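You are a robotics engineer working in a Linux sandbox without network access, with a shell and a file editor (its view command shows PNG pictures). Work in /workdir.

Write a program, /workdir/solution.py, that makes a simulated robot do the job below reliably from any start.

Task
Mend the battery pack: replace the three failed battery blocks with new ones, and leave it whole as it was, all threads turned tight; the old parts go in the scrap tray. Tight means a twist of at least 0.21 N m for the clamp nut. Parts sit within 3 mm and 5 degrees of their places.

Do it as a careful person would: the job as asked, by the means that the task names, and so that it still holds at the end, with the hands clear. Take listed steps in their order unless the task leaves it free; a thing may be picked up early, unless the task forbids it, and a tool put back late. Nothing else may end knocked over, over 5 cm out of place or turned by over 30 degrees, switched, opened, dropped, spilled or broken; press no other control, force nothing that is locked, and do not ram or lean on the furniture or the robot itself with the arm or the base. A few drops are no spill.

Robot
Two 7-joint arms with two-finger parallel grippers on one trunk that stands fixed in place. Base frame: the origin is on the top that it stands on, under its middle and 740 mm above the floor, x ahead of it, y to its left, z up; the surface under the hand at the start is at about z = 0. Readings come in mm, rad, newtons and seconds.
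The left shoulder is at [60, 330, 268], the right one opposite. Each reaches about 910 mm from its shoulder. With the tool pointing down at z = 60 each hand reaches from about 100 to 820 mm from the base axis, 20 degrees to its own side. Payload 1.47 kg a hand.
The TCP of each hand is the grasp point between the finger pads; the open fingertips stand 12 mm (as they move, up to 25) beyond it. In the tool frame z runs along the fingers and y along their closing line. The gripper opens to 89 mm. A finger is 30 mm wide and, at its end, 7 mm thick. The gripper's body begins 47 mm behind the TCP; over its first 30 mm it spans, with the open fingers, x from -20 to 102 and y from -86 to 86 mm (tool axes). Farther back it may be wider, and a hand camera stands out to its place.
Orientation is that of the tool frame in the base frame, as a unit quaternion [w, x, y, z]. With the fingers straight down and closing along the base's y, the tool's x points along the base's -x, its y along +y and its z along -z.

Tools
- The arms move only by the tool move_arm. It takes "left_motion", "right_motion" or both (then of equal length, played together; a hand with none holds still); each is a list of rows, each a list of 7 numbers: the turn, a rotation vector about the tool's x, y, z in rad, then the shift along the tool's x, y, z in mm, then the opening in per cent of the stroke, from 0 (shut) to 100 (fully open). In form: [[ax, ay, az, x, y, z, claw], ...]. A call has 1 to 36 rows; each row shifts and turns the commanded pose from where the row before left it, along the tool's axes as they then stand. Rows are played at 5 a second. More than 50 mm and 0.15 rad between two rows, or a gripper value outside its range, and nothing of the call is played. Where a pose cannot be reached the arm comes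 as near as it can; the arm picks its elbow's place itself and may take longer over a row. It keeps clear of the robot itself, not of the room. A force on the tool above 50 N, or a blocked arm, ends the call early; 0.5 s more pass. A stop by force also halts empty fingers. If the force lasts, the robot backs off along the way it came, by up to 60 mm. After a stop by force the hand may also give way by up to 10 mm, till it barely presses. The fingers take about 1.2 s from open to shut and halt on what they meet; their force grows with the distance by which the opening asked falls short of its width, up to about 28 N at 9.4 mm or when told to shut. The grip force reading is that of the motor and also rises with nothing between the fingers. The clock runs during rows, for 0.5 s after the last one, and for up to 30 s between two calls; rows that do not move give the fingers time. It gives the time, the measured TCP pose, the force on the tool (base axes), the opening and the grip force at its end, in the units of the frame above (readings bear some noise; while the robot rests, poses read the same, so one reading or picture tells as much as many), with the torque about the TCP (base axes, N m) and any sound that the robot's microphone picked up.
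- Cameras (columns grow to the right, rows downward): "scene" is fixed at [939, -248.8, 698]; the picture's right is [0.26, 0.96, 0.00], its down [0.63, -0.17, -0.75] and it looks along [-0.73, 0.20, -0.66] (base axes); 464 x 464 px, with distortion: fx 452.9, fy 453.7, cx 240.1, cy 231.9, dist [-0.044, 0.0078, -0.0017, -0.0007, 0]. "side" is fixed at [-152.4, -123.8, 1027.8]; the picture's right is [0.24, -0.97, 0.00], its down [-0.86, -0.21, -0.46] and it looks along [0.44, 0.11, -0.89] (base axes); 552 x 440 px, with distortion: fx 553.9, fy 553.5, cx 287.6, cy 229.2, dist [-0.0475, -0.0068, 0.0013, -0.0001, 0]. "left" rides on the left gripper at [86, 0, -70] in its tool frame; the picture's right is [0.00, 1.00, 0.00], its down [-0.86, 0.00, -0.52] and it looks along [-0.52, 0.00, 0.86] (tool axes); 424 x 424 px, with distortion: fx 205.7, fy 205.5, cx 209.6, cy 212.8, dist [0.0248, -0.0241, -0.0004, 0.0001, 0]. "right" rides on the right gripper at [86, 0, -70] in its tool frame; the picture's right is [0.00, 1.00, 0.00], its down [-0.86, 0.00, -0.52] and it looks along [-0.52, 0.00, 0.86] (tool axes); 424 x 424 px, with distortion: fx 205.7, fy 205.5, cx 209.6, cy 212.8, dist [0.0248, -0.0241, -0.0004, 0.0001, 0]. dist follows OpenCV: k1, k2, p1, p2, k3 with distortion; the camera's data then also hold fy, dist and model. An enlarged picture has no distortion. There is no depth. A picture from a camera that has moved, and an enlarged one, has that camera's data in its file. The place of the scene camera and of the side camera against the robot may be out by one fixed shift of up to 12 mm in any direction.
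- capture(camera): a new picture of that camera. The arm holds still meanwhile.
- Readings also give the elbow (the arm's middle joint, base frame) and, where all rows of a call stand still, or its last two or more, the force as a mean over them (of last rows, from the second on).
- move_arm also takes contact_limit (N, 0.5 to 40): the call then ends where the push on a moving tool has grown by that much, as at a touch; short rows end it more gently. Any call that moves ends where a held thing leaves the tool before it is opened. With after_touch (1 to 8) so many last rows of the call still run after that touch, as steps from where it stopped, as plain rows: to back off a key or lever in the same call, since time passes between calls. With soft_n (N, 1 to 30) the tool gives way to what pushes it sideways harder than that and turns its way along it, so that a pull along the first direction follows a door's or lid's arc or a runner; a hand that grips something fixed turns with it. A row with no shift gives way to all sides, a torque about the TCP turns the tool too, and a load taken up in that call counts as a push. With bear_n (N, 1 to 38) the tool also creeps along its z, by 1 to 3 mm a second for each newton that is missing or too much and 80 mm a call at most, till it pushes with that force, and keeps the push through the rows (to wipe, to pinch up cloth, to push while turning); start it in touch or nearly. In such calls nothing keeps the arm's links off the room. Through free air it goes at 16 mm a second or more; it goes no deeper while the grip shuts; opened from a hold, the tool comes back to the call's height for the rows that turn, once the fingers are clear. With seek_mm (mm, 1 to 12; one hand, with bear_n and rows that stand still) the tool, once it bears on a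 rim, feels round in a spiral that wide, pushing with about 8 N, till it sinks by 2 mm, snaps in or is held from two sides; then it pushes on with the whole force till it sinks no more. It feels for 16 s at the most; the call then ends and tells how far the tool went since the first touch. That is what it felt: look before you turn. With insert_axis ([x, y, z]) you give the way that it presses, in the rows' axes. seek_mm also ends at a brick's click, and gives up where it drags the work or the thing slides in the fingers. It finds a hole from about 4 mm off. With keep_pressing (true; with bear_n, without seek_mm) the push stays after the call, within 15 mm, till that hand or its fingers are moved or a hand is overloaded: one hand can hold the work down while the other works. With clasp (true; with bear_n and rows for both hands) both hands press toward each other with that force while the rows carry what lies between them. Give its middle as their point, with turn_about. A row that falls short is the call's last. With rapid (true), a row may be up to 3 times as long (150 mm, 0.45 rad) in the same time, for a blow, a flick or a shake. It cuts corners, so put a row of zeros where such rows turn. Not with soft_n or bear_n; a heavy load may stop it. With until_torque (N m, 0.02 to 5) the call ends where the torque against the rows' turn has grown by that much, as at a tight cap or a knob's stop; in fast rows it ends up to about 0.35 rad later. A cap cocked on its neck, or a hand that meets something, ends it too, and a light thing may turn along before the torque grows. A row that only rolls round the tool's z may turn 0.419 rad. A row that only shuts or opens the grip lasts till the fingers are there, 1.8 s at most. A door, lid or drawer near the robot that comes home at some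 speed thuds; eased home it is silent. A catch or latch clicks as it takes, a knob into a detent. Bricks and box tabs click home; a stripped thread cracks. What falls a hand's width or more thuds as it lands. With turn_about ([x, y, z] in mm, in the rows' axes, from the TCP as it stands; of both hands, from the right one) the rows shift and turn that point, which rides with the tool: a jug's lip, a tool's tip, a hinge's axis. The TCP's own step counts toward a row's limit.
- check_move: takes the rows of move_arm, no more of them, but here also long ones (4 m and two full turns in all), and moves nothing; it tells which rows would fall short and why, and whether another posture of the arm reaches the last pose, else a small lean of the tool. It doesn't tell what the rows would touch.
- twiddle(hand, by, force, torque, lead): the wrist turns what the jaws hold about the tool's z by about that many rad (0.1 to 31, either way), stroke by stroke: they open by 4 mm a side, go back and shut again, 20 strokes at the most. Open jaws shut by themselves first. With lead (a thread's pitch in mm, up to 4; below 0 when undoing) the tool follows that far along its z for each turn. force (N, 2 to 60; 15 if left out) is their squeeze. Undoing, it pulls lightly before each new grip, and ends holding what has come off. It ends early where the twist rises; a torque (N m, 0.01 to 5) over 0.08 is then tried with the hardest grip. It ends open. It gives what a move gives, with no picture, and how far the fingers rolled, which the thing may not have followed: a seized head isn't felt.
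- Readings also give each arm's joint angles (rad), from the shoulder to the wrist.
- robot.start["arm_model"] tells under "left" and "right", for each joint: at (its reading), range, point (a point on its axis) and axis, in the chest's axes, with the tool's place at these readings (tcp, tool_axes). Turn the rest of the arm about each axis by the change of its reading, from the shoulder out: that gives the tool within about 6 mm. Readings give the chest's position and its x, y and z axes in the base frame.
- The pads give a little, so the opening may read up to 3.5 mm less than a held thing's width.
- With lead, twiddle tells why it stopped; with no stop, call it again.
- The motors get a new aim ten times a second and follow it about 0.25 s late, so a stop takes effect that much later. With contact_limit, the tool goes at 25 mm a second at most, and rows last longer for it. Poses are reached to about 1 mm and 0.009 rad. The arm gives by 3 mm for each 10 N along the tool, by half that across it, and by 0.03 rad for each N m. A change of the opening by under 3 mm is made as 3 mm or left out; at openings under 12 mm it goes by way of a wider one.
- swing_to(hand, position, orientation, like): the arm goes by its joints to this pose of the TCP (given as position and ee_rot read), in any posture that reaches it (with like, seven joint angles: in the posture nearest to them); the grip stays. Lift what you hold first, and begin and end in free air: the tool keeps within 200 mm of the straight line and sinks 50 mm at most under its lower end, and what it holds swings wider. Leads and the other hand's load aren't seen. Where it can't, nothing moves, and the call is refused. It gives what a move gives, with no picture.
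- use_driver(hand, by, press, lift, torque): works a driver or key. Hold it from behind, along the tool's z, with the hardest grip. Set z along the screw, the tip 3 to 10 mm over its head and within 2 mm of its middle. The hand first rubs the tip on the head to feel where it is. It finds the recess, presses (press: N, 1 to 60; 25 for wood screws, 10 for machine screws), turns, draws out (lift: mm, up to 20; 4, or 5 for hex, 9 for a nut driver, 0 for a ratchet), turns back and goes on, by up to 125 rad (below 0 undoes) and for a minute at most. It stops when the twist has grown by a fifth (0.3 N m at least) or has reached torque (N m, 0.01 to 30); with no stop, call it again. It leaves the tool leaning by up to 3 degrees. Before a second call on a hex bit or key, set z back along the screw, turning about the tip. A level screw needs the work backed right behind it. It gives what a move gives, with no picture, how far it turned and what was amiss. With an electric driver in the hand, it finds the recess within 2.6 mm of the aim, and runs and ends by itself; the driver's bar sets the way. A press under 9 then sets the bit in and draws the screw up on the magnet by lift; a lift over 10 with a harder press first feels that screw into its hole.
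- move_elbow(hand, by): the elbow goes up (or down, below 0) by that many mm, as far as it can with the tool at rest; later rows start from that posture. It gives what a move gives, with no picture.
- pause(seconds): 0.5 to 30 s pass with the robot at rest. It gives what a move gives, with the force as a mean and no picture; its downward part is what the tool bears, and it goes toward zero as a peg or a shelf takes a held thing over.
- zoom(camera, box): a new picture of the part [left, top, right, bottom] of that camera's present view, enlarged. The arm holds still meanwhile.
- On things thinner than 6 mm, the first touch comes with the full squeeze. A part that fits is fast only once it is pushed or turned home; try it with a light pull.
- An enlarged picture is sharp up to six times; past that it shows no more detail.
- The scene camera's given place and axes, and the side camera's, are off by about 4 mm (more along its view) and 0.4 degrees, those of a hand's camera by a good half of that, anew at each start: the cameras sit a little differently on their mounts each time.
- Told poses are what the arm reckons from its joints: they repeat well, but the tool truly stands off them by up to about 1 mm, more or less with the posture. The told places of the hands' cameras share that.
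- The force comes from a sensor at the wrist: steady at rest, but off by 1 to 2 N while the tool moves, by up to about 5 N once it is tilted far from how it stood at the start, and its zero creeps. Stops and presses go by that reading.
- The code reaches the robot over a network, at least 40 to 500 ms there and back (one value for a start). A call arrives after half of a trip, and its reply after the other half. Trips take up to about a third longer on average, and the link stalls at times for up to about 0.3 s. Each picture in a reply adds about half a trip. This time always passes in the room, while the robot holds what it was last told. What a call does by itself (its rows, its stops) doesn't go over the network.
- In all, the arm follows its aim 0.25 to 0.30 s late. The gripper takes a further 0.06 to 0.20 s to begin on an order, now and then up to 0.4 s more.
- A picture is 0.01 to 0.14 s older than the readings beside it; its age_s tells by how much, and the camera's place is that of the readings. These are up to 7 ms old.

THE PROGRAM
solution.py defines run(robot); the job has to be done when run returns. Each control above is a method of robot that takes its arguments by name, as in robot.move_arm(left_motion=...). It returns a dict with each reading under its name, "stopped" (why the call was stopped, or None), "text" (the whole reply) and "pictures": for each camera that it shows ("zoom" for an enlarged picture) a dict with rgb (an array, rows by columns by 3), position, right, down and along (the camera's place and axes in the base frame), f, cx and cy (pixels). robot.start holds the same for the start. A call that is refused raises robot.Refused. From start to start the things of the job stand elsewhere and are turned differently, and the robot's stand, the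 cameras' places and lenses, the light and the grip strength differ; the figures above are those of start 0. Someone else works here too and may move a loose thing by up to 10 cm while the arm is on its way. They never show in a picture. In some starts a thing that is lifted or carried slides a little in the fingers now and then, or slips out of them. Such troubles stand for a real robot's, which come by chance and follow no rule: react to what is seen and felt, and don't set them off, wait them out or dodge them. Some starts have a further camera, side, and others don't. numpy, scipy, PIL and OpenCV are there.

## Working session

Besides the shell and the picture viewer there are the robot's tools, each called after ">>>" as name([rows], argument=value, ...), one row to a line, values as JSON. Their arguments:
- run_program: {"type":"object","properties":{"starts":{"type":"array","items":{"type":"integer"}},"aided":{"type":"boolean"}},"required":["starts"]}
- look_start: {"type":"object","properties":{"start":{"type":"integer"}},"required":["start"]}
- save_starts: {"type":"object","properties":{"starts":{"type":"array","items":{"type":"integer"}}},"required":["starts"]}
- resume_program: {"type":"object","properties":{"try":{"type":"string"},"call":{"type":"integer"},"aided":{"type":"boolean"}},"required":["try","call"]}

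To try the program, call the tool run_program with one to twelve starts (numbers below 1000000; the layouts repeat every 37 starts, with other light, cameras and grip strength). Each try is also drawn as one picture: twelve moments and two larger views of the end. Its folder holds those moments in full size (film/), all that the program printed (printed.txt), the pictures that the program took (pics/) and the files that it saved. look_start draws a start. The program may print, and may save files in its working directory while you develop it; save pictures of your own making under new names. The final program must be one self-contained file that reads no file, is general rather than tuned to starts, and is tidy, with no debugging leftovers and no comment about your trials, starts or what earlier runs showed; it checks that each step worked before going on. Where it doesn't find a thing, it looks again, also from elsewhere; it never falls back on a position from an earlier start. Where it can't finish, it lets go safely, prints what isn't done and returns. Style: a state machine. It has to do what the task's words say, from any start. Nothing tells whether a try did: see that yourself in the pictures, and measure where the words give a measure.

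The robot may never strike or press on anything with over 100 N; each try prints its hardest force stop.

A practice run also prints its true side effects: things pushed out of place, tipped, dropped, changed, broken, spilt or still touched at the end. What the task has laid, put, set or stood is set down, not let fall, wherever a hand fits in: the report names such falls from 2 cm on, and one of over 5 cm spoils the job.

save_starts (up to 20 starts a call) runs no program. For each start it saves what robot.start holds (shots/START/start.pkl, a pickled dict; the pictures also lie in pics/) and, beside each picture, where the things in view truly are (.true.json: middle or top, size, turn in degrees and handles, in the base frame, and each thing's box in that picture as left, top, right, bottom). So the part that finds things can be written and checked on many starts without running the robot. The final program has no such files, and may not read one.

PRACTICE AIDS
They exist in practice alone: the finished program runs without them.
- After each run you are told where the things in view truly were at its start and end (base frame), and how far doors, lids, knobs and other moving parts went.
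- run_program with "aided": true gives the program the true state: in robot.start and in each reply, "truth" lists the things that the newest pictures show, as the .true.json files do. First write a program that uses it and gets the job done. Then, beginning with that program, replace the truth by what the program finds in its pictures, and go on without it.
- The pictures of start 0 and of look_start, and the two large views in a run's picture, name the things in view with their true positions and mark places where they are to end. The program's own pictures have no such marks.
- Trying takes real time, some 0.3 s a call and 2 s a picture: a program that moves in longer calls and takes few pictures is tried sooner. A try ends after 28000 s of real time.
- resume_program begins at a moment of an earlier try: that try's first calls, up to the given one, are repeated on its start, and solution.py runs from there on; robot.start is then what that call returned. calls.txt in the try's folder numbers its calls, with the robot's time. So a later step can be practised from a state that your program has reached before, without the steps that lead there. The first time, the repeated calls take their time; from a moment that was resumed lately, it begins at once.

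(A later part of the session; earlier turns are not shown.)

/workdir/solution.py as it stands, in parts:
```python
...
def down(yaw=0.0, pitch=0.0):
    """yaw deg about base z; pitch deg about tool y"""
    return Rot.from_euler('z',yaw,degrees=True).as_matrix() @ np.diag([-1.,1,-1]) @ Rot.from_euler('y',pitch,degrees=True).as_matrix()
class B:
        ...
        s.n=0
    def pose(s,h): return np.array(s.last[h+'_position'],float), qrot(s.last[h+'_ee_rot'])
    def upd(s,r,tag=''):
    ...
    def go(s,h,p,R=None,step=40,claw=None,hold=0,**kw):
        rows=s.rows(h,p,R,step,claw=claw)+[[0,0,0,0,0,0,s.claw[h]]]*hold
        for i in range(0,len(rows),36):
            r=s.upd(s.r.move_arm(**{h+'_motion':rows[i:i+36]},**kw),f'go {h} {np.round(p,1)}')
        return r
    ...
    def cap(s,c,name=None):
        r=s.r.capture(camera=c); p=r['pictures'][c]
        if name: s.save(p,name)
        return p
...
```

View /workdir/tmp/m.png

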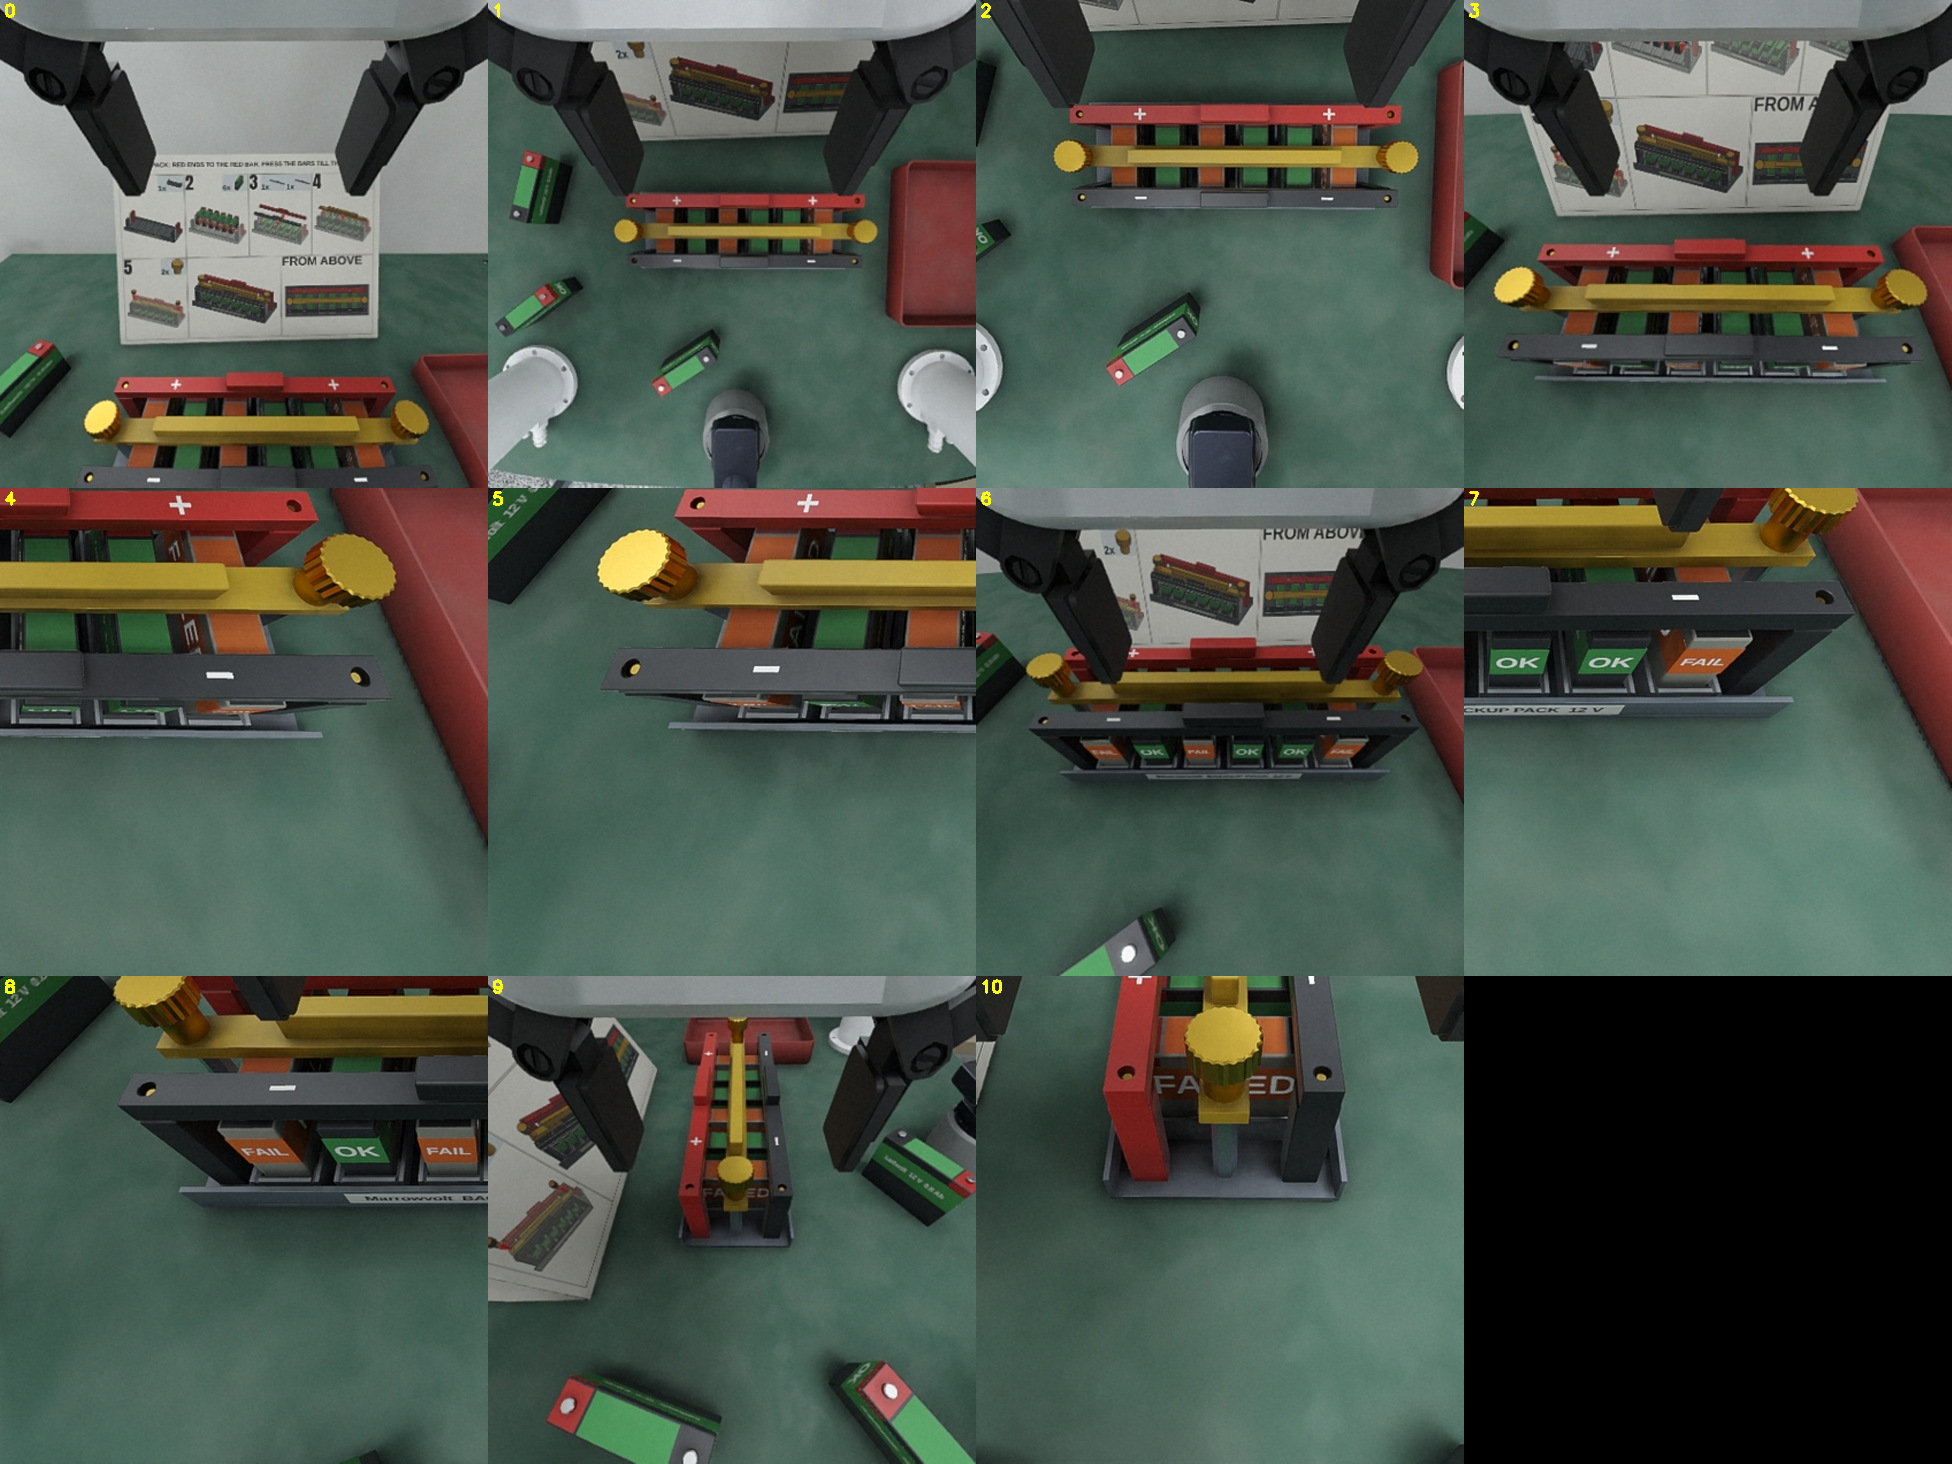

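```bash
cd /workdir; cat > dev/base.py <<'EOF'
import numpy as np, cv2, pickle
from scipy.spatial.transform import Rotation as Rot
np.set_printoptions(precision=3,suppress=True)
def qrot(q): return Rot.from_quat([q[1],q[2],q[3],q[0]]).as_matrix()
def down(yaw=0.0, pitch=0.0):
    """yaw deg about base z; pitch deg about tool y"""
    return Rot.from_euler('z',yaw,degrees=True).as_matrix() @ np.diag([-1.,1,-1]) @ Rot.from_euler('y',pitch,degrees=True).as_matrix()
class B:
    def __init__(s, robot):
        s.r=robot; s.last=dict(robot.start); s.claw={h:min(100,max(0,robot.start[h+'_width']/0.888)) for h in('left','right')}
        s.n=0
    def pose(s,h): return np.array(s.last[h+'_position'],float), qrot(s.last[h+'_ee_rot'])
    def upd(s,r,tag='',h=None):
        s.last.update(r)
        o={'left':'right','right':'left',None:'zzz'}[h]
        L=[l for l in r['text'].split('\n') if not l.startswith(o) and not l.startswith('chest') and 'elbow' not in l and 'joints allow' not in l]
        print('##',tag,' | '.join(L).replace(str(h)+'_',''), 'STOP' if r['stopped'] else '', r['stopped'] or ''); return r
    def rows(s,h,p,R,step=40,rstep=0.14,claw=None):
        p0,R0=s.pose(h)
        if R is None: R=R0
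        rv=Rot.from_matrix(R0.T@R).as_rotvec(); d=np.array(p,float)-p0
        n=int(max(1,np.ceil(np.linalg.norm(d)/step),np.ceil(np.linalg.norm(rv)/rstep)))
        if claw is not None: s.claw[h]=claw
        out=[];Rc=R0
        for i in range(n):
            out.append([*(rv/n),*(Rc.T@d/n),s.claw[h]])
            Rc=Rc@Rot.from_rotvec(rv/n).as_matrix()
        return [[float(x) for x in r] for r in out]
    def go(s,h,p,R=None,step=40,claw=None,hold=0,**kw):
        rows=s.rows(h,p,R,step,claw=claw)+[[0,0,0,0,0,0,s.claw[h]]]*hold
        for i in range(0,len(rows),36):
            r=s.upd(s.r.move_arm(**{h+'_motion':rows[i:i+36]},**kw),f'go {h} {np.round(p,1)}',h)
        return r
    def rel(s,h,rows,**kw):
        return s.upd(s.r.move_arm(**{h+'_motion':[[float(x) for x in r]+[s.claw[h]] for r in rows]},**kw),f'rel {h} {rows[0]}x{len(rows)} {kw}',h)
    def grip(s,h,claw):
        s.claw[h]=claw
        return s.upd(s.r.move_arm(**{h+'_motion':[[0,0,0,0,0,0,claw]]*2}),'grip',h)
    def save(s,pic,name):
        cv2.imwrite(name+'.png',pic['rgb'][:,:,::-1]); pickle.dump(pic,open(name+'.pkl','wb'))
    def cap(s,c,name=None):
        r=s.r.capture(camera=c); p=r['pictures'][c]; s.truth=r.get('truth')
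        if name: s.save(p,name)
        return p
    def zoom(s,c,box,name=None):
        r=s.r.zoom(camera=c,box=[int(b) for b in box]); p=r['pictures']['zoom']
        if name: s.save(p,name)
        return p
    def zat(s,c,P,half,name,pic=None):
        pic=pic or s.cap(c)
        d=np.array(P,float)-pic['position']; z=d@pic['along']
        u=pic['cx']+pic['f']*(d@pic['right'])/z; v=pic['cy']+pic['f']*(d@pic['down'])/z
        H,W=pic['rgb'].shape[:2]
        u=np.clip(u,half,W-half); v=np.clip(v,half,H-half)
        return s.zoom(c,[u-half,v-half,u+half,v+half],name)
    def tr(s,c='scene',names=None):
        s.cap(c)
        for t in s.truth:
            if names is None or any(n in t['name'] for n in names): print('   T',t['name'],t.get('centre'),t.get('yaw'),t.get('tilt'),t.get('foot_top_z'))
EOF
cat > dev/e2.py <<'EOF'
def run(robot):
    b=B(robot)
    b.go('right',[300,-380,330],down(0))
    h='left'
    b.go(h,[200,160,200],down(0),claw=0)
    b.go(h,[200,160,40],down(0))
    b.go(h,[200,160,40],down(0))
    b.rel(h,[[0,0,0,0,0,0]]*3)
    b.rel(h,[[0,0,0,0.3,0,0]])
    b.rel(h,[[0,0,0,0.3,0,0]])
    b.rel(h,[[0,0,0,0.3,0,0]])
    b.rel(h,[[0,0,0,0.3,0,0]])
    b.rel(h,[[0,0,0,-0.3,0,0]])
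    b.rel(h,[[0,0,0,-0.3,0,0]])
    b.rel(h,[[0,0,0,-0.3,0,0]])
    b.rel(h,[[0,0,0,-0.3,0,0]])
    for i in range(4): b.rel(h,[[0,0,0.003,0,0,0]])
    for i in range(4): b.rel(h,[[0,0,-0.003,0,0,0]])
    b.rel(h,[[0,0,0,0,0,1]]*25,contact_limit=3)
    b.rel(h,[[0,0,0,0,0,0]]*3)
    b.rel(h,[[0,0,0,0,0,-10]])
    b.grip(h,32)
    b.rel(h,[[0,0,0,0,0,1]]*25,contact_limit=3)
    b.go(h,[200,160,170],down(0),claw=45)
    b.go(h,[315,130,170],down(45))
    b.go(h,[315,130,117],down(45))
    b.cap(h,'b0')
    b.grip(h,20)
    b.cap(h,'b1')
    print(robot.start['truth'][0])
    r=b.upd(robot.twiddle(hand=h,by=-6.28,force=40,lead=-2,torque=1.0),'twiddle',h); print(r.keys())
    b.tr('scene',['nut','cradle'])
    b.cap(h,'b2')
    r=b.upd(robot.twiddle(hand=h,by=-31,force=20,lead=-2),'twiddle',h)
    b.tr('scene',['nut','cradle'])
    b.cap(h,'b3')
EOF
cat dev/base.py dev/e2.py > solution.py
```

```text
(no output)
```

>>> run_program(starts=[0], aided=true)

```text
start 0: the program ran to its end; ended at 138 s after 38 calls; force stops 0; side effects: none; picture: runs/003_start0/film.png
truly, at the start (base frame, mm): battery block middle [201.0, 297.0, 33.0], turned -143.0 degrees; battery block middle [315.0, 53.0, 39.0], turned -90.0 degrees; battery block middle [116.0, 73.0, 33.0], turned 34.0 degrees; battery block middle [315.0, -31.0, 39.0], turned -90.0 degrees; battery block middle [315.0, -73.0, 39.0], turned -90.0 degrees; battery block middle [374.0, 286.0, 33.0], turned -106.0 degrees; clamp bar middle [315.0, -10.0, 80.0], turned -90.0 degrees; red bus bar middle [353.0, -10.0, 84.0], turned -90.0 degrees; black bus bar middle [277.0, -10.0, 84.0], turned -90.0 degrees; clamp nut middle [315.0, 130.0, 91.0], turned -90.0 degrees; clamp nut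 middle [315.0, -150.0, 91.0], turned -90.0 degrees; failed battery block middle [315.0, 95.0, 39.0], turned -90.0 degrees; failed battery block middle [315.0, 11.0, 39.0], turned -90.0 degrees; failed battery block middle [315.0, -115.0, 39.0], turned -90.0 degrees; scrap tray top [295.0, -340.0, 4.0], turned -90.0 degrees; leaflet middle [556.0, -5.0, 133.0], turned -88.0 degrees
truly, at the end (base frame, mm): battery block middle [201.0, 297.0, 33.0], turned -143.0 degrees; battery block middle [315.0, 53.0, 39.0], turned -90.0 degrees; battery block middle [116.0, 73.0, 33.0], turned 34.0 degrees; battery block middle [315.0, -31.0, 39.0], turned -90.0 degrees; battery block middle [315.0, -73.0, 39.0], turned -90.0 degrees; battery block middle [374.0, 286.0, 33.0], turned -106.0 degrees; clamp bar middle [315.0, -10.0, 80.0], turned -90.0 degrees; red bus bar middle [353.0, -10.0, 84.0], turned -90.0 degrees; black bus bar middle [277.0, -10.0, 84.0], turned -90.0 degrees; clamp nut middle [315.0, 130.0, 95.0], turned 31.0 degrees; clamp nut middle [315.0, -150.0, 91.0], turned -90.0 degrees; failed battery block middle [315.0, 95.0, 39.0], turned -90.0 degrees; failed battery block middle [315.0, 11.0, 39.0], turned -90.0 degrees; failed battery block middle [315.0, -115.0, 39.0], turned -90.0 degrees; scrap tray top [295.0, -340.0, 4.0], turned -90.0 degrees; battery cradle middle [315.0, -10.0, 43.0], turned -90.0 degrees
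.915, -0.147, 1.152, -2.133]  
## go left [315 130 170] clock: 40.7 | position: [316.7, 130.1, 170.1] | ee_rot: [-0.001, -0.385, 0.923, 0.004] | ft_force: [0.3, -0.2, -0.2] | ft_torque: [0.03, 0.03, 0.01] | width: 40.0 | gripper_force: 0.1 | joint angles: [0.836, -0.422, -0.168, 2.618, -0.087, 0.953, -1.616]  
## go left [315 130 117] clock: 41.9 | position: [314.6, 130.1, 116.6] | ee_rot: [0.0, -0.385, 0.923, 0.0] | ft_force: [0.0, 0.0, -0.4] | ft_torque: [0.0, -0.02, 0.02] | width: 40.0 | gripper_force: 0.0 | joint angles: [0.838, -0.321, -0.18, 2.714, -0.082, 0.745, -1.623]  
## grip clock: 44.2 | position: [314.7, 130.0, 117.0] | ee_rot: [0.001, -0.385, 0.923, -0.001] | ft_force: [0.0, -0.2, -0.1] | mean force: [-0.01, -0.09, -0.12] | ft_torque: [0.01, -0.03, 0.02] | width: 27.2 | gripper_force: 23.9 | joint angles: [0.838, -0.325, -0.178, 2.716, -0.082, 0.744, -1.623]  
{'name': 'battery block', 'centre': [201.0, 297.0, 33.0], 'size': [25.0, 96.0, 66.0], 'yaw': -143.0, 'tilt': 0, 'foot_top_z': [0.0, 66.0]}
## twiddle clock: 69.2 | position: [315.0, 129.3, 118.2] | ee_rot: [-0.002, 0.925, 0.381, -0.001] | ft_force: [0.0, 0.0, -0.3] | mean force: [0.0, -0.03, -0.26] | ft_torque: [0.01, -0.01, 0.02] | width: 41.2 | gripper_force: 0.1 | joint angles: [0.082, -0.379, 0.604, 2.698, 0.3, 0.784, 1.218] | fingers rolled: -6.283 | strokes: 3  
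dict_keys(['stopped', 'text', 'clock', 'left_position', 'left_ee_rot', 'left_ft_force', 'left_mean force', 'left_ft_torque', 'left_width', 'left_gripper_force', 'left_joint angles', 'left_elbow', 'right_position', 'right_ee_rot', 'right_ft_force', 'right_mean force', 'right_ft_torque', 'right_width', 'right_gripper_force', 'right_joint angles', 'right_elbow', 'chest position', 'chest axes', 'fingers rolled', 'strokes', 'truth', 'pictures'])
   T clamp nut [315.0, 130.0, 92.0] -90.0 0 [77.0, 107.0]
   T clamp nut [315.0, -150.0, 91.0] -90.0 0 [76.0, 106.0]
   T battery cradle [315.0, -10.0, 43.0] -90.0 0 [0.0, 86.0]
## twiddle clock: 137.3 | position: [314.9, 129.1, 122.3] | ee_rot: [-0.003, 0.124, 0.992, -0.001] | ft_force: [0.3, -0.1, -0.3] | mean force: [0.13, -0.08, -0.3] | ft_torque: [0.03, 0.03, 0.01] | width: 41.2 | gripper_force: 0.1 | joint angles: [-0.335, -0.583, 1.012, 2.663, 0.632, 0.923, 3.068] | fingers rolled: -14.661 | strokes: 6  
   T clamp nut [315.0, 130.0, 95.0] 31.0 0 [80.0, 110.0]
   T clamp nut [315.0, -150.0, 91.0] -90.0 0 [76.0, 106.0]
   T battery cradle [315.0, -10.0, 43.0] -90.0 0 [0.0, 86.0]
```

```bash
cd /workdir; cat runs/003*/printed.txt | cut -c1-700
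```

```text
## go right [ 300 -380  330] clock: 2.3 | position: [299.8, -380.6, 329.8] | ee_rot: [-0.001, 0.001, 1.0, 0.0] | ft_force: [0.0, 0.3, 0.0] | ft_torque: [-0.04, 0.01, 0.0] | width: 88.8 | gripper_force: 0.0 | joint angles: [0.78, -1.035, -0.538, 2.368, -0.461, 1.724, -2.73]  
## go left [200 160 200] clock: 4.3 | position: [200.7, 160.7, 199.5] | ee_rot: [0.001, 0.0, 1.0, 0.001] | ft_force: [-0.1, 0.0, -0.3] | ft_torque: [-0.01, -0.02, 0.01] | width: 0.0 | gripper_force: 21.4 | joint angles: [1.049, -0.946, -0.147, 2.836, -0.127, 1.25, -2.138]  
## go left [200 160  40] clock: 6.0 | position: [198.9, 159.7, 40.4] | ee_rot: [-0.002, -0.001, 1.0, -0.001] | ft_force: [-0.4, 0.5, -0.1] | ft_torque: [-0.05, -0.06, 0.01] | width: 0.0 | gripper_force: 21.0 | joint angles: [1.028, -0.473, -0.223, 3.117, -0.206, 0.497, -2.129]  
## go left [200 160  40] clock: 7.0 | position: [200.5, 159.7, 40.3] | ee_rot: [-0.002, -0.001, 1.0, -0.001] | ft_force: [0.1, 0.2, -0.4] | ft_torque: [-0.03, -0.01, 0.0] | width: 0.0 | gripper_force: 21.9 | joint angles: [1.026, -0.468, -0.225, 3.114, -0.208, 0.494, -2.133]  
## rel left [0, 0, 0, 0, 0, 0]x3 {} clock: 8.4 | position: [200.5, 159.7, 40.3] | ee_rot: [-0.002, -0.001, 1.0, -0.001] | ft_force: [0.0, 0.3, -0.3] | mean force: [-0.02, 0.23, -0.32] | ft_torque: [-0.05, -0.03, 0.0] | width: 0.0 | gripper_force: 22.0 | joint angles: [1.026, -0.468, -0.225, 3.114, -0.208, 0.494, -2.133]  
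## rel left [0, 0, 0, 0.3, 0, 0]x1 {} clock: 9.4 | position: [200.5, 159.7, 40.3] | ee_rot: [-0.002, -0.001, 1.0, -0.001] | ft_force: [0.1, 0.2, -0.3] | ft_torque: [-0.02, -0.01, 0.0] | width: 0.0 | gripper_force: 21.3 | joint angles: [1.026, -0.468, -0.225, 3.114, -0.208, 0.494, -2.133]  
## rel left [0, 0, 0, 0.3, 0, 0]x1 {} clock: 10.5 | position: [200.5, 159.7, 40.3] | ee_rot: [-0.002, -0.001, 1.0, -0.001] | ft_force: [0.0, 0.2, -0.4] | ft_torque: [-0.03, -0.03, 0.0] | width: 0.0 | gripper_force: 21.2 | joint angles: [1.026, -0.468, -0.225, 3.114, -0.208, 0.494, -2.133]  
## rel left [0, 0, 0, 0.3, 0, 0]x1 {} clock: 11.5 | position: [199.4, 159.7, 40.1] | ee_rot: [-0.001, -0.001, 1.0, -0.001] | ft_force: [0.0, 0.2, -0.5] | ft_torque: [-0.02, -0.01, 0.0] | width: 0.0 | gripper_force: 21.8 | joint angles: [1.028, -0.473, -0.223, 3.117, -0.208, 0.496, -2.129]  
## rel left [0, 0, 0, 0.3, 0, 0]x1 {} clock: 12.5 | position: [199.4, 159.7, 40.1] | ee_rot: [-0.002, -0.001, 1.0, -0.001] | ft_force: [0.2, 0.2, -0.4] | ft_torque: [-0.02, 0.01, 0.01] | width: 0.0 | gripper_force: 21.0 | joint angles: [1.028, -0.471, -0.223, 3.117, -0.208, 0.496, -2.129]  
## rel left [0, 0, 0, -0.3, 0, 0]x1 {} clock: 13.6 | position: [199.4, 159.7, 40.1] | ee_rot: [-0.002, -0.001, 1.0, -0.001] | ft_force: [0.3, 0.2, -0.4] | ft_torque: [-0.03, 0.03, 0.01] | width: 0.0 | gripper_force: 21.1 | joint angles: [1.028, -0.471, -0.223, 3.117, -0.208, 0.496, -2.129]  
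## rel left [0, 0, 0, -0.3, 0, 0]x1 {} clock: 14.6 | position: [199.4, 159.7, 40.1] | ee_rot: [-0.002, -0.001, 1.0, -0.001] | ft_force: [0.1, 0.1, -0.5] | ft_torque: [-0.02, -0.01, 0.01] | width: 0.0 | gripper_force: 20.9 | joint angles: [1.028, -0.471, -0.223, 3.117, -0.208, 0.496, -2.129]  
## rel left [0, 0, 0, -0.3, 0, 0]x1 {} clock: 15.7 | position: [200.3, 159.5, 40.1] | ee_rot: [-0.002, -0.001, 1.0, -0.001] | ft_force: [0.1, 0.2, -0.2] | ft_torque: [-0.02, -0.01, 0.01] | width: 0.0 | gripper_force: 21.6 | joint angles: [1.026, -0.468, -0.227, 3.114, -0.208, 0.494, -2.133]  
## rel left [0, 0, 0, -0.3, 0, 0]x1 {} clock: 16.7 | position: [200.3, 159.5, 40.1] | ee_rot: [-0.002, -0.001, 1.0, -0.001] | ft_force: [0.0, 0.1, -0.2] | ft_torque: [-0.01, -0.02, 0.01] | width: 0.0 | gripper_force: 21.8 | joint angles: [1.026, -0.468, -0.225, 3.114, -0.208, 0.494, -2.133]  
## rel left [0, 0, 0.003, 0, 0, 0]x1 {} clock: 17.8 | position: [200.2, 159.6, 40.1] | ee_rot: [0.003, 0.003, 1.0, -0.002] | ft_force: [0.0, 0.0, -0.2] | ft_torque: [0.0, -0.02, 0.01] | width: 0.0 | gripper_force: 21.3 | joint angles: [1.023, -0.473, -0.22, 3.121, -0.216, 0.487, -2.131]  
## rel left [0, 0, 0.003, 0, 0, 0]x1 {} clock: 18.8 | position: [200.2, 159.5, 40.1] | ee_rot: [0.003, 0.003, 1.0, -0.002] | ft_force: [0.0, 0.0, -0.1] | ft_torque: [0.0, -0.02, 0.01] | width: 0.0 | gripper_force: 21.2 | joint angles: [1.023, -0.473, -0.22, 3.121, -0.216, 0.487, -2.131]  
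## rel left [0, 0, 0.003, 0, 0, 0]x1 {} clock: 19.9 | position: [200.2, 159.5, 40.1] | ee_rot: [0.003, 0.003, 1.0, -0.002] | ft_force: [-0.1, 0.0, -0.1] | ft_torque: [0.0, -0.03, 0.01] | width: 0.0 | gripper_force: 21.8 | joint angles: [1.023, -0.473, -0.22, 3.121, -0.216, 0.487, -2.131]  
## rel left [0, 0, 0.003, 0, 0, 0]x1 {} clock: 20.9 | position: [200.2, 159.5, 40.1] | ee_rot: [0.003, 0.008, 1.0, -0.002] | ft_force: [-0.1, -0.1, -0.2] | ft_torque: [0.01, -0.02, 0.02] | width: 0.0 | gripper_force: 21.7 | joint angles: [1.025, -0.473, -0.222, 3.121, -0.218, 0.487, -2.138]  
## rel left [0, 0, -0.003, 0, 0, 0]x1 {} clock: 22.0 | position: [200.2, 159.5, 40.1] | ee_rot: [0.003, 0.008, 1.0, -0.002] | ft_force: [0.0, -0.2, -0.2] | ft_torque: [0.02, 0.0, 0.02] | width: 0.0 | gripper_force: 21.4 | joint angles: [1.025, -0.473, -0.222, 3.121, -0.218, 0.487, -2.138]  
## rel left [0, 0, -0.003, 0, 0, 0]x1 {} clock: 23.0 | position: [200.2, 159.5, 40.0] | ee_rot: [0.003, 0.003, 1.0, -0.002] | ft_force: [0.1, -0.1, -0.3] | ft_torque: [0.02, 0.01, 0.02] | width: 0.0 | gripper_force: 21.2 | joint angles: [1.023, -0.473, -0.22, 3.121, -0.216, 0.487, -2.131]  
## rel left [0, 0, -0.003, 0, 0, 0]x1 {} clock: 24.0 | position: [200.2, 159.5, 40.0] | ee_rot: [0.003, 0.003, 1.0, -0.002] | ft_force: [0.2, 0.0, -0.2] | ft_torque: [0.0, 0.02, 0.01] | width: 0.0 | gripper_force: 21.2 | joint angles: [1.023, -0.473, -0.22, 3.121, -0.216, 0.487, -2.131]  
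## rel left [0, 0, -0.003, 0, 0, 0]x1 {} clock: 25.1 | position: [200.2, 159.5, 40.0] | ee_rot: [0.003, 0.003, 1.0, -0.002] | ft_force: [0.2, 0.0, -0.2] | ft_torque: [0.01, 0.02, 0.01] | width: 0.0 | gripper_force: 21.5 | joint angles: [1.023, -0.473, -0.22, 3.121, -0.216, 0.487, -2.131]  
## rel left [0, 0, 0, 0, 0, 1]x25 {'contact_limit': 3} clock: 29.4 | position: [200.5, 159.3, 24.7] | ee_rot: [0.003, 0.003, 1.0, -0.002] | ft_force: [-0.4, 0.3, 0.3] | ft_torque: [-0.03, -0.06, 0.01] | width: 0.0 | gripper_force: 21.4 | joint angles: [1.025, -0.368, -0.223, 3.122, -0.223, 0.38, -2.128] | stopped in row 17 (left hand): the force on the tool changed by as much as was asked; the commanded pose now lies on the row's line, as far along as the tool got STOP stopped in row 17 (left hand): the force on the tool changed by as much as was asked; the commanded pose now lies on the row's line, as far along as the tool got
## rel left [0, 0, 0, 0, 0, 0]x3 {} clock: 30.9 | position: [200.5, 159.3, 24.7] | ee_rot: [0.003, 0.003, 1.0, -0.002] | ft_force: [-0.3, 0.3, 0.2] | mean force: [-0.28, 0.26, 0.2] | ft_torque: [-0.03, -0.05, 0.01] | width: 0.0 | gripper_force: 21.4 | joint angles: [1.025, -0.368, -0.223, 3.124, -0.223, 0.38, -2.128]  
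## rel left [0, 0, 0, 0, 0, -10]x1 {} clock: 31.9 | position: [199.9, 159.9, 34.6] | ee_rot: [0.003, 0.003, 1.0, -0.002] | ft_force: [0.0, 0.0, -0.2] | ft_torque: [0.0, 0.0, 0.01] | width: 0.0 | gripper_force: 21.7 | joint angles: [1.023, -0.438, -0.222, 3.124, -0.22, 0.449, -2.129]  
## grip clock: 33.8 | position: [200.0, 159.8, 34.6] | ee_rot: [0.0, 0.001, 1.0, -0.001] | ft_force: [0.2, 0.0, -0.3] | mean force: [0.07, 0.04, -0.28] | ft_torque: [0.0, 0.04, 0.01] | width: 27.9 | gripper_force: 0.1 | joint angles: [1.026, -0.433, -0.225, 3.121, -0.215, 0.452, -2.129]  
## rel left [0, 0, 0, 0, 0, 1]x25 {'contact_limit': 3} clock: 36.9 | position: [200.5, 159.4, 25.4] | ee_rot: [0.0, 0.001, 1.0, -0.001] | ft_force: [0.1, -0.4, 0.2] | ft_torque: [0.03, 0.0, 0.01] | width: 27.9 | gripper_force: 0.1 | joint angles: [1.028, -0.37, -0.229, 3.119, -0.216, 0.391, -2.129] | stopped in row 12 (left hand): the force on the tool changed by as much as was asked; the commanded pose now lies on the row's line, as far along as the tool got STOP stopped in row 12 (left hand): the force on the tool changed by as much as was asked; the commanded pose now lies on the row's line, as far along as the tool got
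## go left [200 160 170] clock: 38.6 | position: [198.9, 160.4, 169.8] | ee_rot: [0.002, 0.003, 1.0, 0.0] | ft_force: [-0.1, -0.1, -0.4] | ft_torque: [0.02, -0.02, 0.0] | width: 40.0 | gripper_force: 0.0 | joint angles: [1.054, -0.93, -0.164, 2.915, -0.147, 1.152, -2.133]  
## go left [315 130 170] clock: 40.7 | position: [316.7, 130.1, 170.1] | ee_rot: [-0.001, -0.385, 0.923, 0.004] | ft_force: [0.3, -0.2, -0.2] | ft_torque: [0.03, 0.03, 0.01] | width: 40.0 | gripper_force: 0.1 | joint angles: [0.836, -0.422, -0.168, 2.618, -0.087, 0.953, -1.616]  
## go left [315 130 117] clock: 41.9 | position: [314.6, 130.1, 116.6] | ee_rot: [0.0, -0.385, 0.923, 0.0] | ft_force: [0.0, 0.0, -0.4] | ft_torque: [0.0, -0.02, 0.02] | width: 40.0 | gripper_force: 0.0 | joint angles: [0.838, -0.321, -0.18, 2.714, -0.082, 0.745, -1.623]  
## grip clock: 44.2 | position: [314.7, 130.0, 117.0] | ee_rot: [0.001, -0.385, 0.923, -0.001] | ft_force: [0.0, -0.2, -0.1] | mean force: [-0.01, -0.09, -0.12] | ft_torque: [0.01, -0.03, 0.02] | width: 27.2 | gripper_force: 23.9 | joint angles: [0.838, -0.325, -0.178, 2.716, -0.082, 0.744, -1.623]  
{'name': 'battery block', 'centre': [201.0, 297.0, 33.0], 'size': [25.0, 96.0, 66.0], 'yaw': -143.0, 'tilt': 0, 'foot_top_z': [0.0, 66.0]}
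## twiddle clock: 69.2 | position: [315.0, 129.3, 118.2] | ee_rot: [-0.002, 0.925, 0.381, -0.001] | ft_force: [0.0, 0.0, -0.3] | mean force: [0.0, -0.03, -0.26] | ft_torque: [0.01, -0.01, 0.02] | width: 41.2 | gripper_force: 0.1 | joint angles: [0.082, -0.379, 0.604, 2.698, 0.3, 0.784, 1.218] | fingers rolled: -6.283 | strokes: 3  
dict_keys(['stopped', 'text', 'clock', 'left_position', 'left_ee_rot', 'left_ft_force', 'left_mean force', 'left_ft_torque', 'left_width', 'left_gripper_force', 'left_joint angles', 'left_elbow', 'right_position', 'right_ee_rot', 'right_ft_force', 'right_mean force', 'right_ft_torque', 'right_width', 'right_gripper_force', 'right_joint angles', 'right_elbow', 'chest position', 'chest axes', 'fingers rolled', 'strokes', 'truth', 'pictures'])
   T clamp nut [315.0, 130.0, 92.0] -90.0 0 [77.0, 107.0]
   T clamp nut [315.0, -150.0, 91.0] -90.0 0 [76.0, 106.0]
   T battery cradle [315.0, -10.0, 43.0] -90.0 0 [0.0, 86.0]
## twiddle clock: 137.3 | position: [314.9, 129.1, 122.3] | ee_rot: [-0.003, 0.124, 0.992, -0.001] | ft_force: [0.3, -0.1, -0.3] | mean force: [0.13, -0.08, -0.3] | ft_torque: [0.03, 0.03, 0.01] | width: 41.2 | gripper_force: 0.1 | joint angles: [-0.335, -0.583, 1.012, 2.663, 0.632, 0.923, 3.068] | fingers rolled: -14.661 | strokes: 6  
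   T clamp nut [315.0, 130.0, 95.0] 31.0 0 [80.0, 110.0]
   T clamp nut [315.0, -150.0, 91.0] -90.0 0 [76.0, 106.0]
   T battery cradle [315.0, -10.0, 43.0] -90.0 0 [0.0, 86.0]
```

```bash
cd /workdir; ls -l --time-style=full-iso runs/003_start0 runs/003_start0/pics runs/002_start0| cut -c25- | head -70; cat runs/003_start0/calls.txt | tail -15; ps aux | head -20
```

```text
 539956 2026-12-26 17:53:28.365873391 +0000 a0.pkl
 255303 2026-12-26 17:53:28.362941050 +0000 a0.png
 539956 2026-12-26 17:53:32.193192494 +0000 a1.pkl
 247711 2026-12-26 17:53:32.190941233 +0000 a1.png
 539848 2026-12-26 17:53:48.441462856 +0000 a10.pkl
 216758 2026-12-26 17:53:48.438942010 +0000 a10.png
 539848 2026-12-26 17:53:33.174165026 +0000 a2.pkl
 241165 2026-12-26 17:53:33.170941280 +0000 a2.png
 539956 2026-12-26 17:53:36.134883488 +0000 a3.pkl
 247895 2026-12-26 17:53:36.130941421 +0000 a3.png
 539848 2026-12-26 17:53:37.198729653 +0000 a4.pkl
 221153 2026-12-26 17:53:37.194941472 +0000 a4.png
 539848 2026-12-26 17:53:38.044981664 +0000 a5.pkl
 217345 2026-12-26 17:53:38.042941513 +0000 a5.png
 539956 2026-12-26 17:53:41.406941673 +0000 a6.pkl
 235780 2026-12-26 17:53:41.402941673 +0000 a6.png
 539848 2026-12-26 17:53:42.388810987 +0000 a7.pkl
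 218037 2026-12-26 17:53:42.386941720 +0000 a7.png
 539848 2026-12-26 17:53:43.397350060 +0000 a8.pkl
 213472 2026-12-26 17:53:43.394941768 +0000 a8.png
 539956 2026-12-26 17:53:47.355806338 +0000 a9.pkl
 252233 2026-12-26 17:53:47.354941958 +0000 a9.png
    296 1970-01-01 00:00:00.000000000 +0000 calls.txt
   4096 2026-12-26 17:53:55.742942359 +0000 film
 904926 1970-01-01 00:00:00.000000000 +0000 film.png
   4096 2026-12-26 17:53:48.427579045 +0000 pics
   5322 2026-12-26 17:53:46.176675491 +0000 printed.txt
   2850 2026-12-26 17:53:21.662547782 +0000 solution.py



  539956 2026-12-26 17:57:30.597383014 +0000 b0.pkl
  262629 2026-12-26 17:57:30.594952630 +0000 b0.png
  539956 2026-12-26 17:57:33.642019640 +0000 b1.pkl
  264076 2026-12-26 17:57:33.638952775 +0000 b1.png
  539956 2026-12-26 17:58:31.561172237 +0000 b2.pkl
  253015 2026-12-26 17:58:31.558955544 +0000 b2.png
  539956 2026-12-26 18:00:32.254961314 +0000 b3.pkl
  249349 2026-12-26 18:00:32.250961314 +0000 b3.png
     702 1970-01-01 00:00:00.000000000 +0000 calls.txt
    4096 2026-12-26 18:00:51.878962253 +0000 film
 1080887 1970-01-01 00:00:00.000000000 +0000 film.png
    4096 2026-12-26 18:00:32.241285414 +0000 pics
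   11013 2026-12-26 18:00:30.954961252 +0000 printed.txt
    4447 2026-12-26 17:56:38.692070169 +0000 solution.py



    273 1970-01-01 00:00:00.000000000 +0000 000_left.json
 251104 1970-01-01 00:00:00.000000000 +0000 000_left.png
    271 1970-01-01 00:00:00.000000000 +0000 000_right.json
 292495 1970-01-01 00:00:00.000000000 +0000 000_right.png
    273 1970-01-01 00:00:00.000000000 +0000 000_scene.json
 271222 1970-01-01 00:00:00.000000000 +0000 000_scene.png
    278 1970-01-01 00:00:00.000000000 +0000 000_side.json
 313168 1970-01-01 00:00:00.000000000 +0000 000_side.png
    274 1970-01-01 00:00:00.000000000 +0000 037_left.json
 265055 1970-01-01 00:00:00.000000000 +0000 037_left.png
    274 1970-01-01 00:00:00.000000000 +0000 039_left.json
 266383 1970-01-01 00:00:00.000000000 +0000 039_left.png
    273 1970-01-01 00:00:00.000000000 +0000 042_scene.json
 273882 1970-01-01 00:00:00.000000000 +0000 042_scene.png
    278 1970-01-01 00:00:00.000000000 +0000 043_left.json
 253387 1970-01-01 00:00:00.000000000 +0000 043_left.png
    273 1970-01-01 00:00:00.000000000 +0000 046_scene.json
 273920 1970-01-01 00:00:00.000000000 +0000 046_scene.png
    274 1970-01-01 00:00:00.000000000 +0000 047_left.json
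 249688 1970-01-01 00:00:00.000000000 +0000 047_left.png
24 31.9 s move_arm
25 33.8 s move_arm
26 36.9 s move_arm
27 38.6 s move_arm
28 40.7 s move_arm
29 41.9 s move_arm
30 42.3 s capture
31 44.2 s move_arm
32 44.5 s capture
33 69.2 s twiddle
34 69.5 s capture
35 70.0 s capture
36 137.3 s twiddle
37 137.6 s capture
38 138.1 s capture
USER       PID %CPU %MEM    VSZ   RSS TTY      STAT START   TIME COMMAND
root         1  0.2  0.3  64696 12624 ?        S<Ll 17:45   0:02 /process_api --firecracker-init --addr 0.0.0.0:2024 --max-ws-buffer-size 32768 --block-local-connections --log-vsock-port 5002 --control-vsock-port 5001 --listen-vsock-port 2024 --tcp-readiness-only --auth-required
root         2  0.0  0.0      0     0 ?        S    17:45   0:00 [kthreadd]
root         3  0.0  0.0      0     0 ?        S    17:45   0:00 [pool_workqueue_release]
root         4  0.0  0.0      0     0 ?        I<   17:45   0:00 [kworker/R-rcu_gp]
root         5  0.0  0.0      0     0 ?        I<   17:45   0:00 [kworker/R-sync_wq]
root         6  0.0  0.0      0     0 ?        I<   17:45   0:00 [kworker/R-kvfree_rcu_reclaim]
root         7  0.0  0.0      0     0 ?        I<   17:45   0:00 [kworker/R-slub_flushwq]
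root         8  0.0  0.0      0     0 ?        I<   17:45   0:00 [kworker/R-netns]
root         9  0.0  0.0      0     0 ?        I    17:45   0:00 [kworker/0:0-virtio_vsock]
root        10  0.0  0.0      0     0 ?        I<   17:45   0:00 [kworker/0:0H-kblockd]
root        13  0.0  0.0      0     0 ?        I<   17:45   0:00 [kworker/R-mm_percpu_wq]
root        14  0.0  0.0      0     0 ?        S    17:45   0:00 [ksoftirqd/0]
root        15  0.0  0.0      0     0 ?        I    17:45   0:00 [rcu_preempt]
root        16  0.0  0.0      0     0 ?        S    17:45   0:00 [rcu_exp_par_gp_kthread_worker/0]
root        17  0.0  0.0      0     0 ?        S    17:45   0:00 [rcu_exp_gp_kthread_worker]
root        18  0.0  0.0      0     0 ?        S    17:45   0:00 [migration/0]
root        19  0.0  0.0      0     0 ?        I<   17:45   0:00 [kworker/R-vmap_drain]
root        20  0.0  0.0      0     0 ?        I<   17:45   0:00 [kworker/R-vmap_drain_helpers]
root        21  0.0  0.0      0     0 ?        S    17:45   0:00 [cpuhp/0]
```

View /workdir/runs/003_start0/film.png

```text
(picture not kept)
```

```bash
cd /workdir; cat > dev/base.py <<'EOF'
import numpy as np, cv2, pickle, time
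from scipy.spatial.transform import Rotation as Rot
np.set_printoptions(precision=2,suppress=True)
def qrot(q): return Rot.from_quat([q[1],q[2],q[3],q[0]]).as_matrix()
def rv2m(v): return Rot.from_rotvec(v).as_matrix()
def m2rv(R): return Rot.from_matrix(R).as_rotvec()
def down(yaw=0.0, pitch=0.0):
    return Rot.from_euler('z',yaw,degrees=True).as_matrix() @ np.diag([-1.,1,-1]) @ Rot.from_euler('y',pitch,degrees=True).as_matrix()
def yaw_of(R): return np.degrees(np.arctan2(-R[0,1],R[1,1]))
class A:
    def __init__(s,b,h):
        s.b=b; s.h=h; s.sync(); s.claw=min(100,max(0,b.last[h+'_width']/0.888))
    def g(s,k): return s.b.last[s.h+'_'+k]
    def meas(s): return np.array(s.g('position'),float), qrot(s.g('ee_rot'))
    def sync(s): s.p,s.R=s.meas()
    def yaw(s):
        y=yaw_of(s.R); c=135 if s.h=='left' else -135
        return (y-c+180)%360-180+c
    def play(s,rows,tag='',**kw):
        rows=[[float(x) for x in r] if len(r)==7 else [float(x) for x in r]+[float(s.claw)] for r in rows]
        for i in range(0,len(rows),36):
            ch=rows[i:i+36]
            r=s.b.r.move_arm(**{s.h+'_motion':ch},**kw); s.b.last.update(r)
            for w in ch:
                s.p=s.p+s.R@np.array(w[3:6]); s.R=s.R@rv2m(w[:3])
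            s.claw=ch[-1][6]
            s.log(r,tag+(str(kw) if kw else ''))
            if r['stopped'] or 'bear_n' in kw or 'soft_n' in kw: s.sync(); break
        return r
    def log(s,r,tag):
        p,R=s.meas()
        ex=[l for l in r['text'].split('\n') if not l.startswith(('left_','right_','chest','clock')) and 'joints allow' not in l]
        print(f"{r['clock']:.1f} {s.h[0]} {tag} p{p} yaw{yaw_of(R):.1f} dp{p-s.p} dr{1000*m2rv(s.R.T@R)} F{r.get(s.h+'_mean force',s.g('ft_force'))} T{s.g('ft_torque')} w{s.g('width')} g{s.g('gripper_force')} j{s.g('joint angles')}",ex or '',flush=True)
    def go(s,p=None,yaw=None,pitch=0,step=45,claw=None,hold=0,**kw):
        p=s.p if p is None else np.array(p,float)
        y0=s.yaw(); yaw=y0 if yaw is None else yaw
        E=m2rv(down(y0).T@s.R); E1=np.array([0,np.radians(pitch),0])
        if claw is not None: s.claw=claw
        n=int(max(1,np.ceil(np.linalg.norm(p-s.p)/step),np.ceil((abs(np.radians(yaw-y0))+np.linalg.norm(E-E1))/0.145)))
        rows=[];pc,Rc=s.p,s.R
        for i in range(1,n+1):
            t=i/n; pn=s.p+(p-s.p)*t; Rn=down(y0+(yaw-y0)*t)@rv2m(E+(E1-E)*t)
            rows.append([*m2rv(Rc.T@Rn),*(Rc.T@(pn-pc))]); pc,Rc=pn,Rn
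        return s.play(rows+[[0]*6]*hold,'go',**kw)
    def grip(s,mm,hold=1):
        s.claw=min(100,mm/0.888); return s.play([[0]*6]*hold,'grip')
    def rest(s): return s.play([[0]*6]*3,'rest')
class B:
    def __init__(s, robot):
        s.r=robot; s.last=dict(robot.start); s.L=A(s,'left'); s.R=A(s,'right')
    def save(s,pic,name):
        cv2.imwrite(name+'.png',pic['rgb'][:,:,::-1]); d=dict(pic); d['last']={k:v for k,v in s.last.items() if k.startswith(('left_','right_'))}; d['truth']=getattr(s,'truth',None); pickle.dump(d,open(name+'.pkl','wb'))
    def cap(s,c,name=None):
        r=s.r.capture(camera=c); p=r['pictures'][c]; s.truth=r.get('truth')
        if name: s.save(p,name)
        return p
    def zoom(s,c,box,name=None):
        r=s.r.zoom(camera=c,box=[int(b) for b in box]); p=r['pictures']['zoom']; s.truth=r.get('truth')
        if name: s.save(p,name)
        return p
    def zat(s,c,P,half,name,pic=None):
        pic=pic or s.cap(c)
        d=np.array(P,float)-pic['position']; z=d@pic['along']
        u=pic['cx']+pic['f']*(d@pic['right'])/z; v=pic['cy']+pic['f']*(d@pic['down'])/z
        H,W=pic['rgb'].shape[:2]
        u=np.clip(u,half,W-half); v=np.clip(v,half,H-half)
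        return s.zoom(c,[u-half,v-half,u+half,v+half],name)
    def tr(s,c='scene',names=None):
        s.cap(c)
        for t in s.truth:
            if names is None or any(n in t['name'] for n in names): print('   T',t['name'],t.get('centre'),t.get('yaw'),t.get('tilt'),t.get('foot_top_z'))
EOF
cat > dev/e3.py <<'EOF'
def undo(b,a,P):
    lo,hi=(0,270) if a.h=='left' else (-270,0)
    z=117
    a.go([P[0],P[1],170],lo,claw=42); a.go([P[0],P[1],z],lo)
    for k in range(12):
        a.grip(0 if k==0 else 22,2)
        n=12; dz=1.25*0.75
        a.play([[0,0,-np.radians(270)/n,0,0,-dz/n]]*n+[[0]*6]*2,f'stroke{k}')
        if k>=3:
            a.play([[0,0,0,0,0,-3]]+[[0]*6]*3,'pull')
            if a.g('mean force')[2]>-2:
                print('OFF',k); return
            a.play([[0,0,0,0,0,3]],'back')
        a.claw=42
        a.play([[0]*6]+[[0,0,np.radians(270)/n,0,0,0]]*n,'ret')
def run(robot):
    b=B(robot); L,R=b.L,b.R
    c=[t for t in robot.start['truth'] if t['name']=='clamp bar'][0]['centre']; x,y=c[:2]
    print(time.time())
    R.go([300,-380,330],0)
    undo(b,L,[x,y+140])
    b.tr('left',['nut','cradle'])
    L.go(L.p+[0,0,50]); L.go(None,0)
    b.cap('left','c0')
    b.tr('left',['nut','cradle'])
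    print(time.time())
EOF
cat dev/base.py dev/e3.py > solution.py
```

```text
(no output)
```

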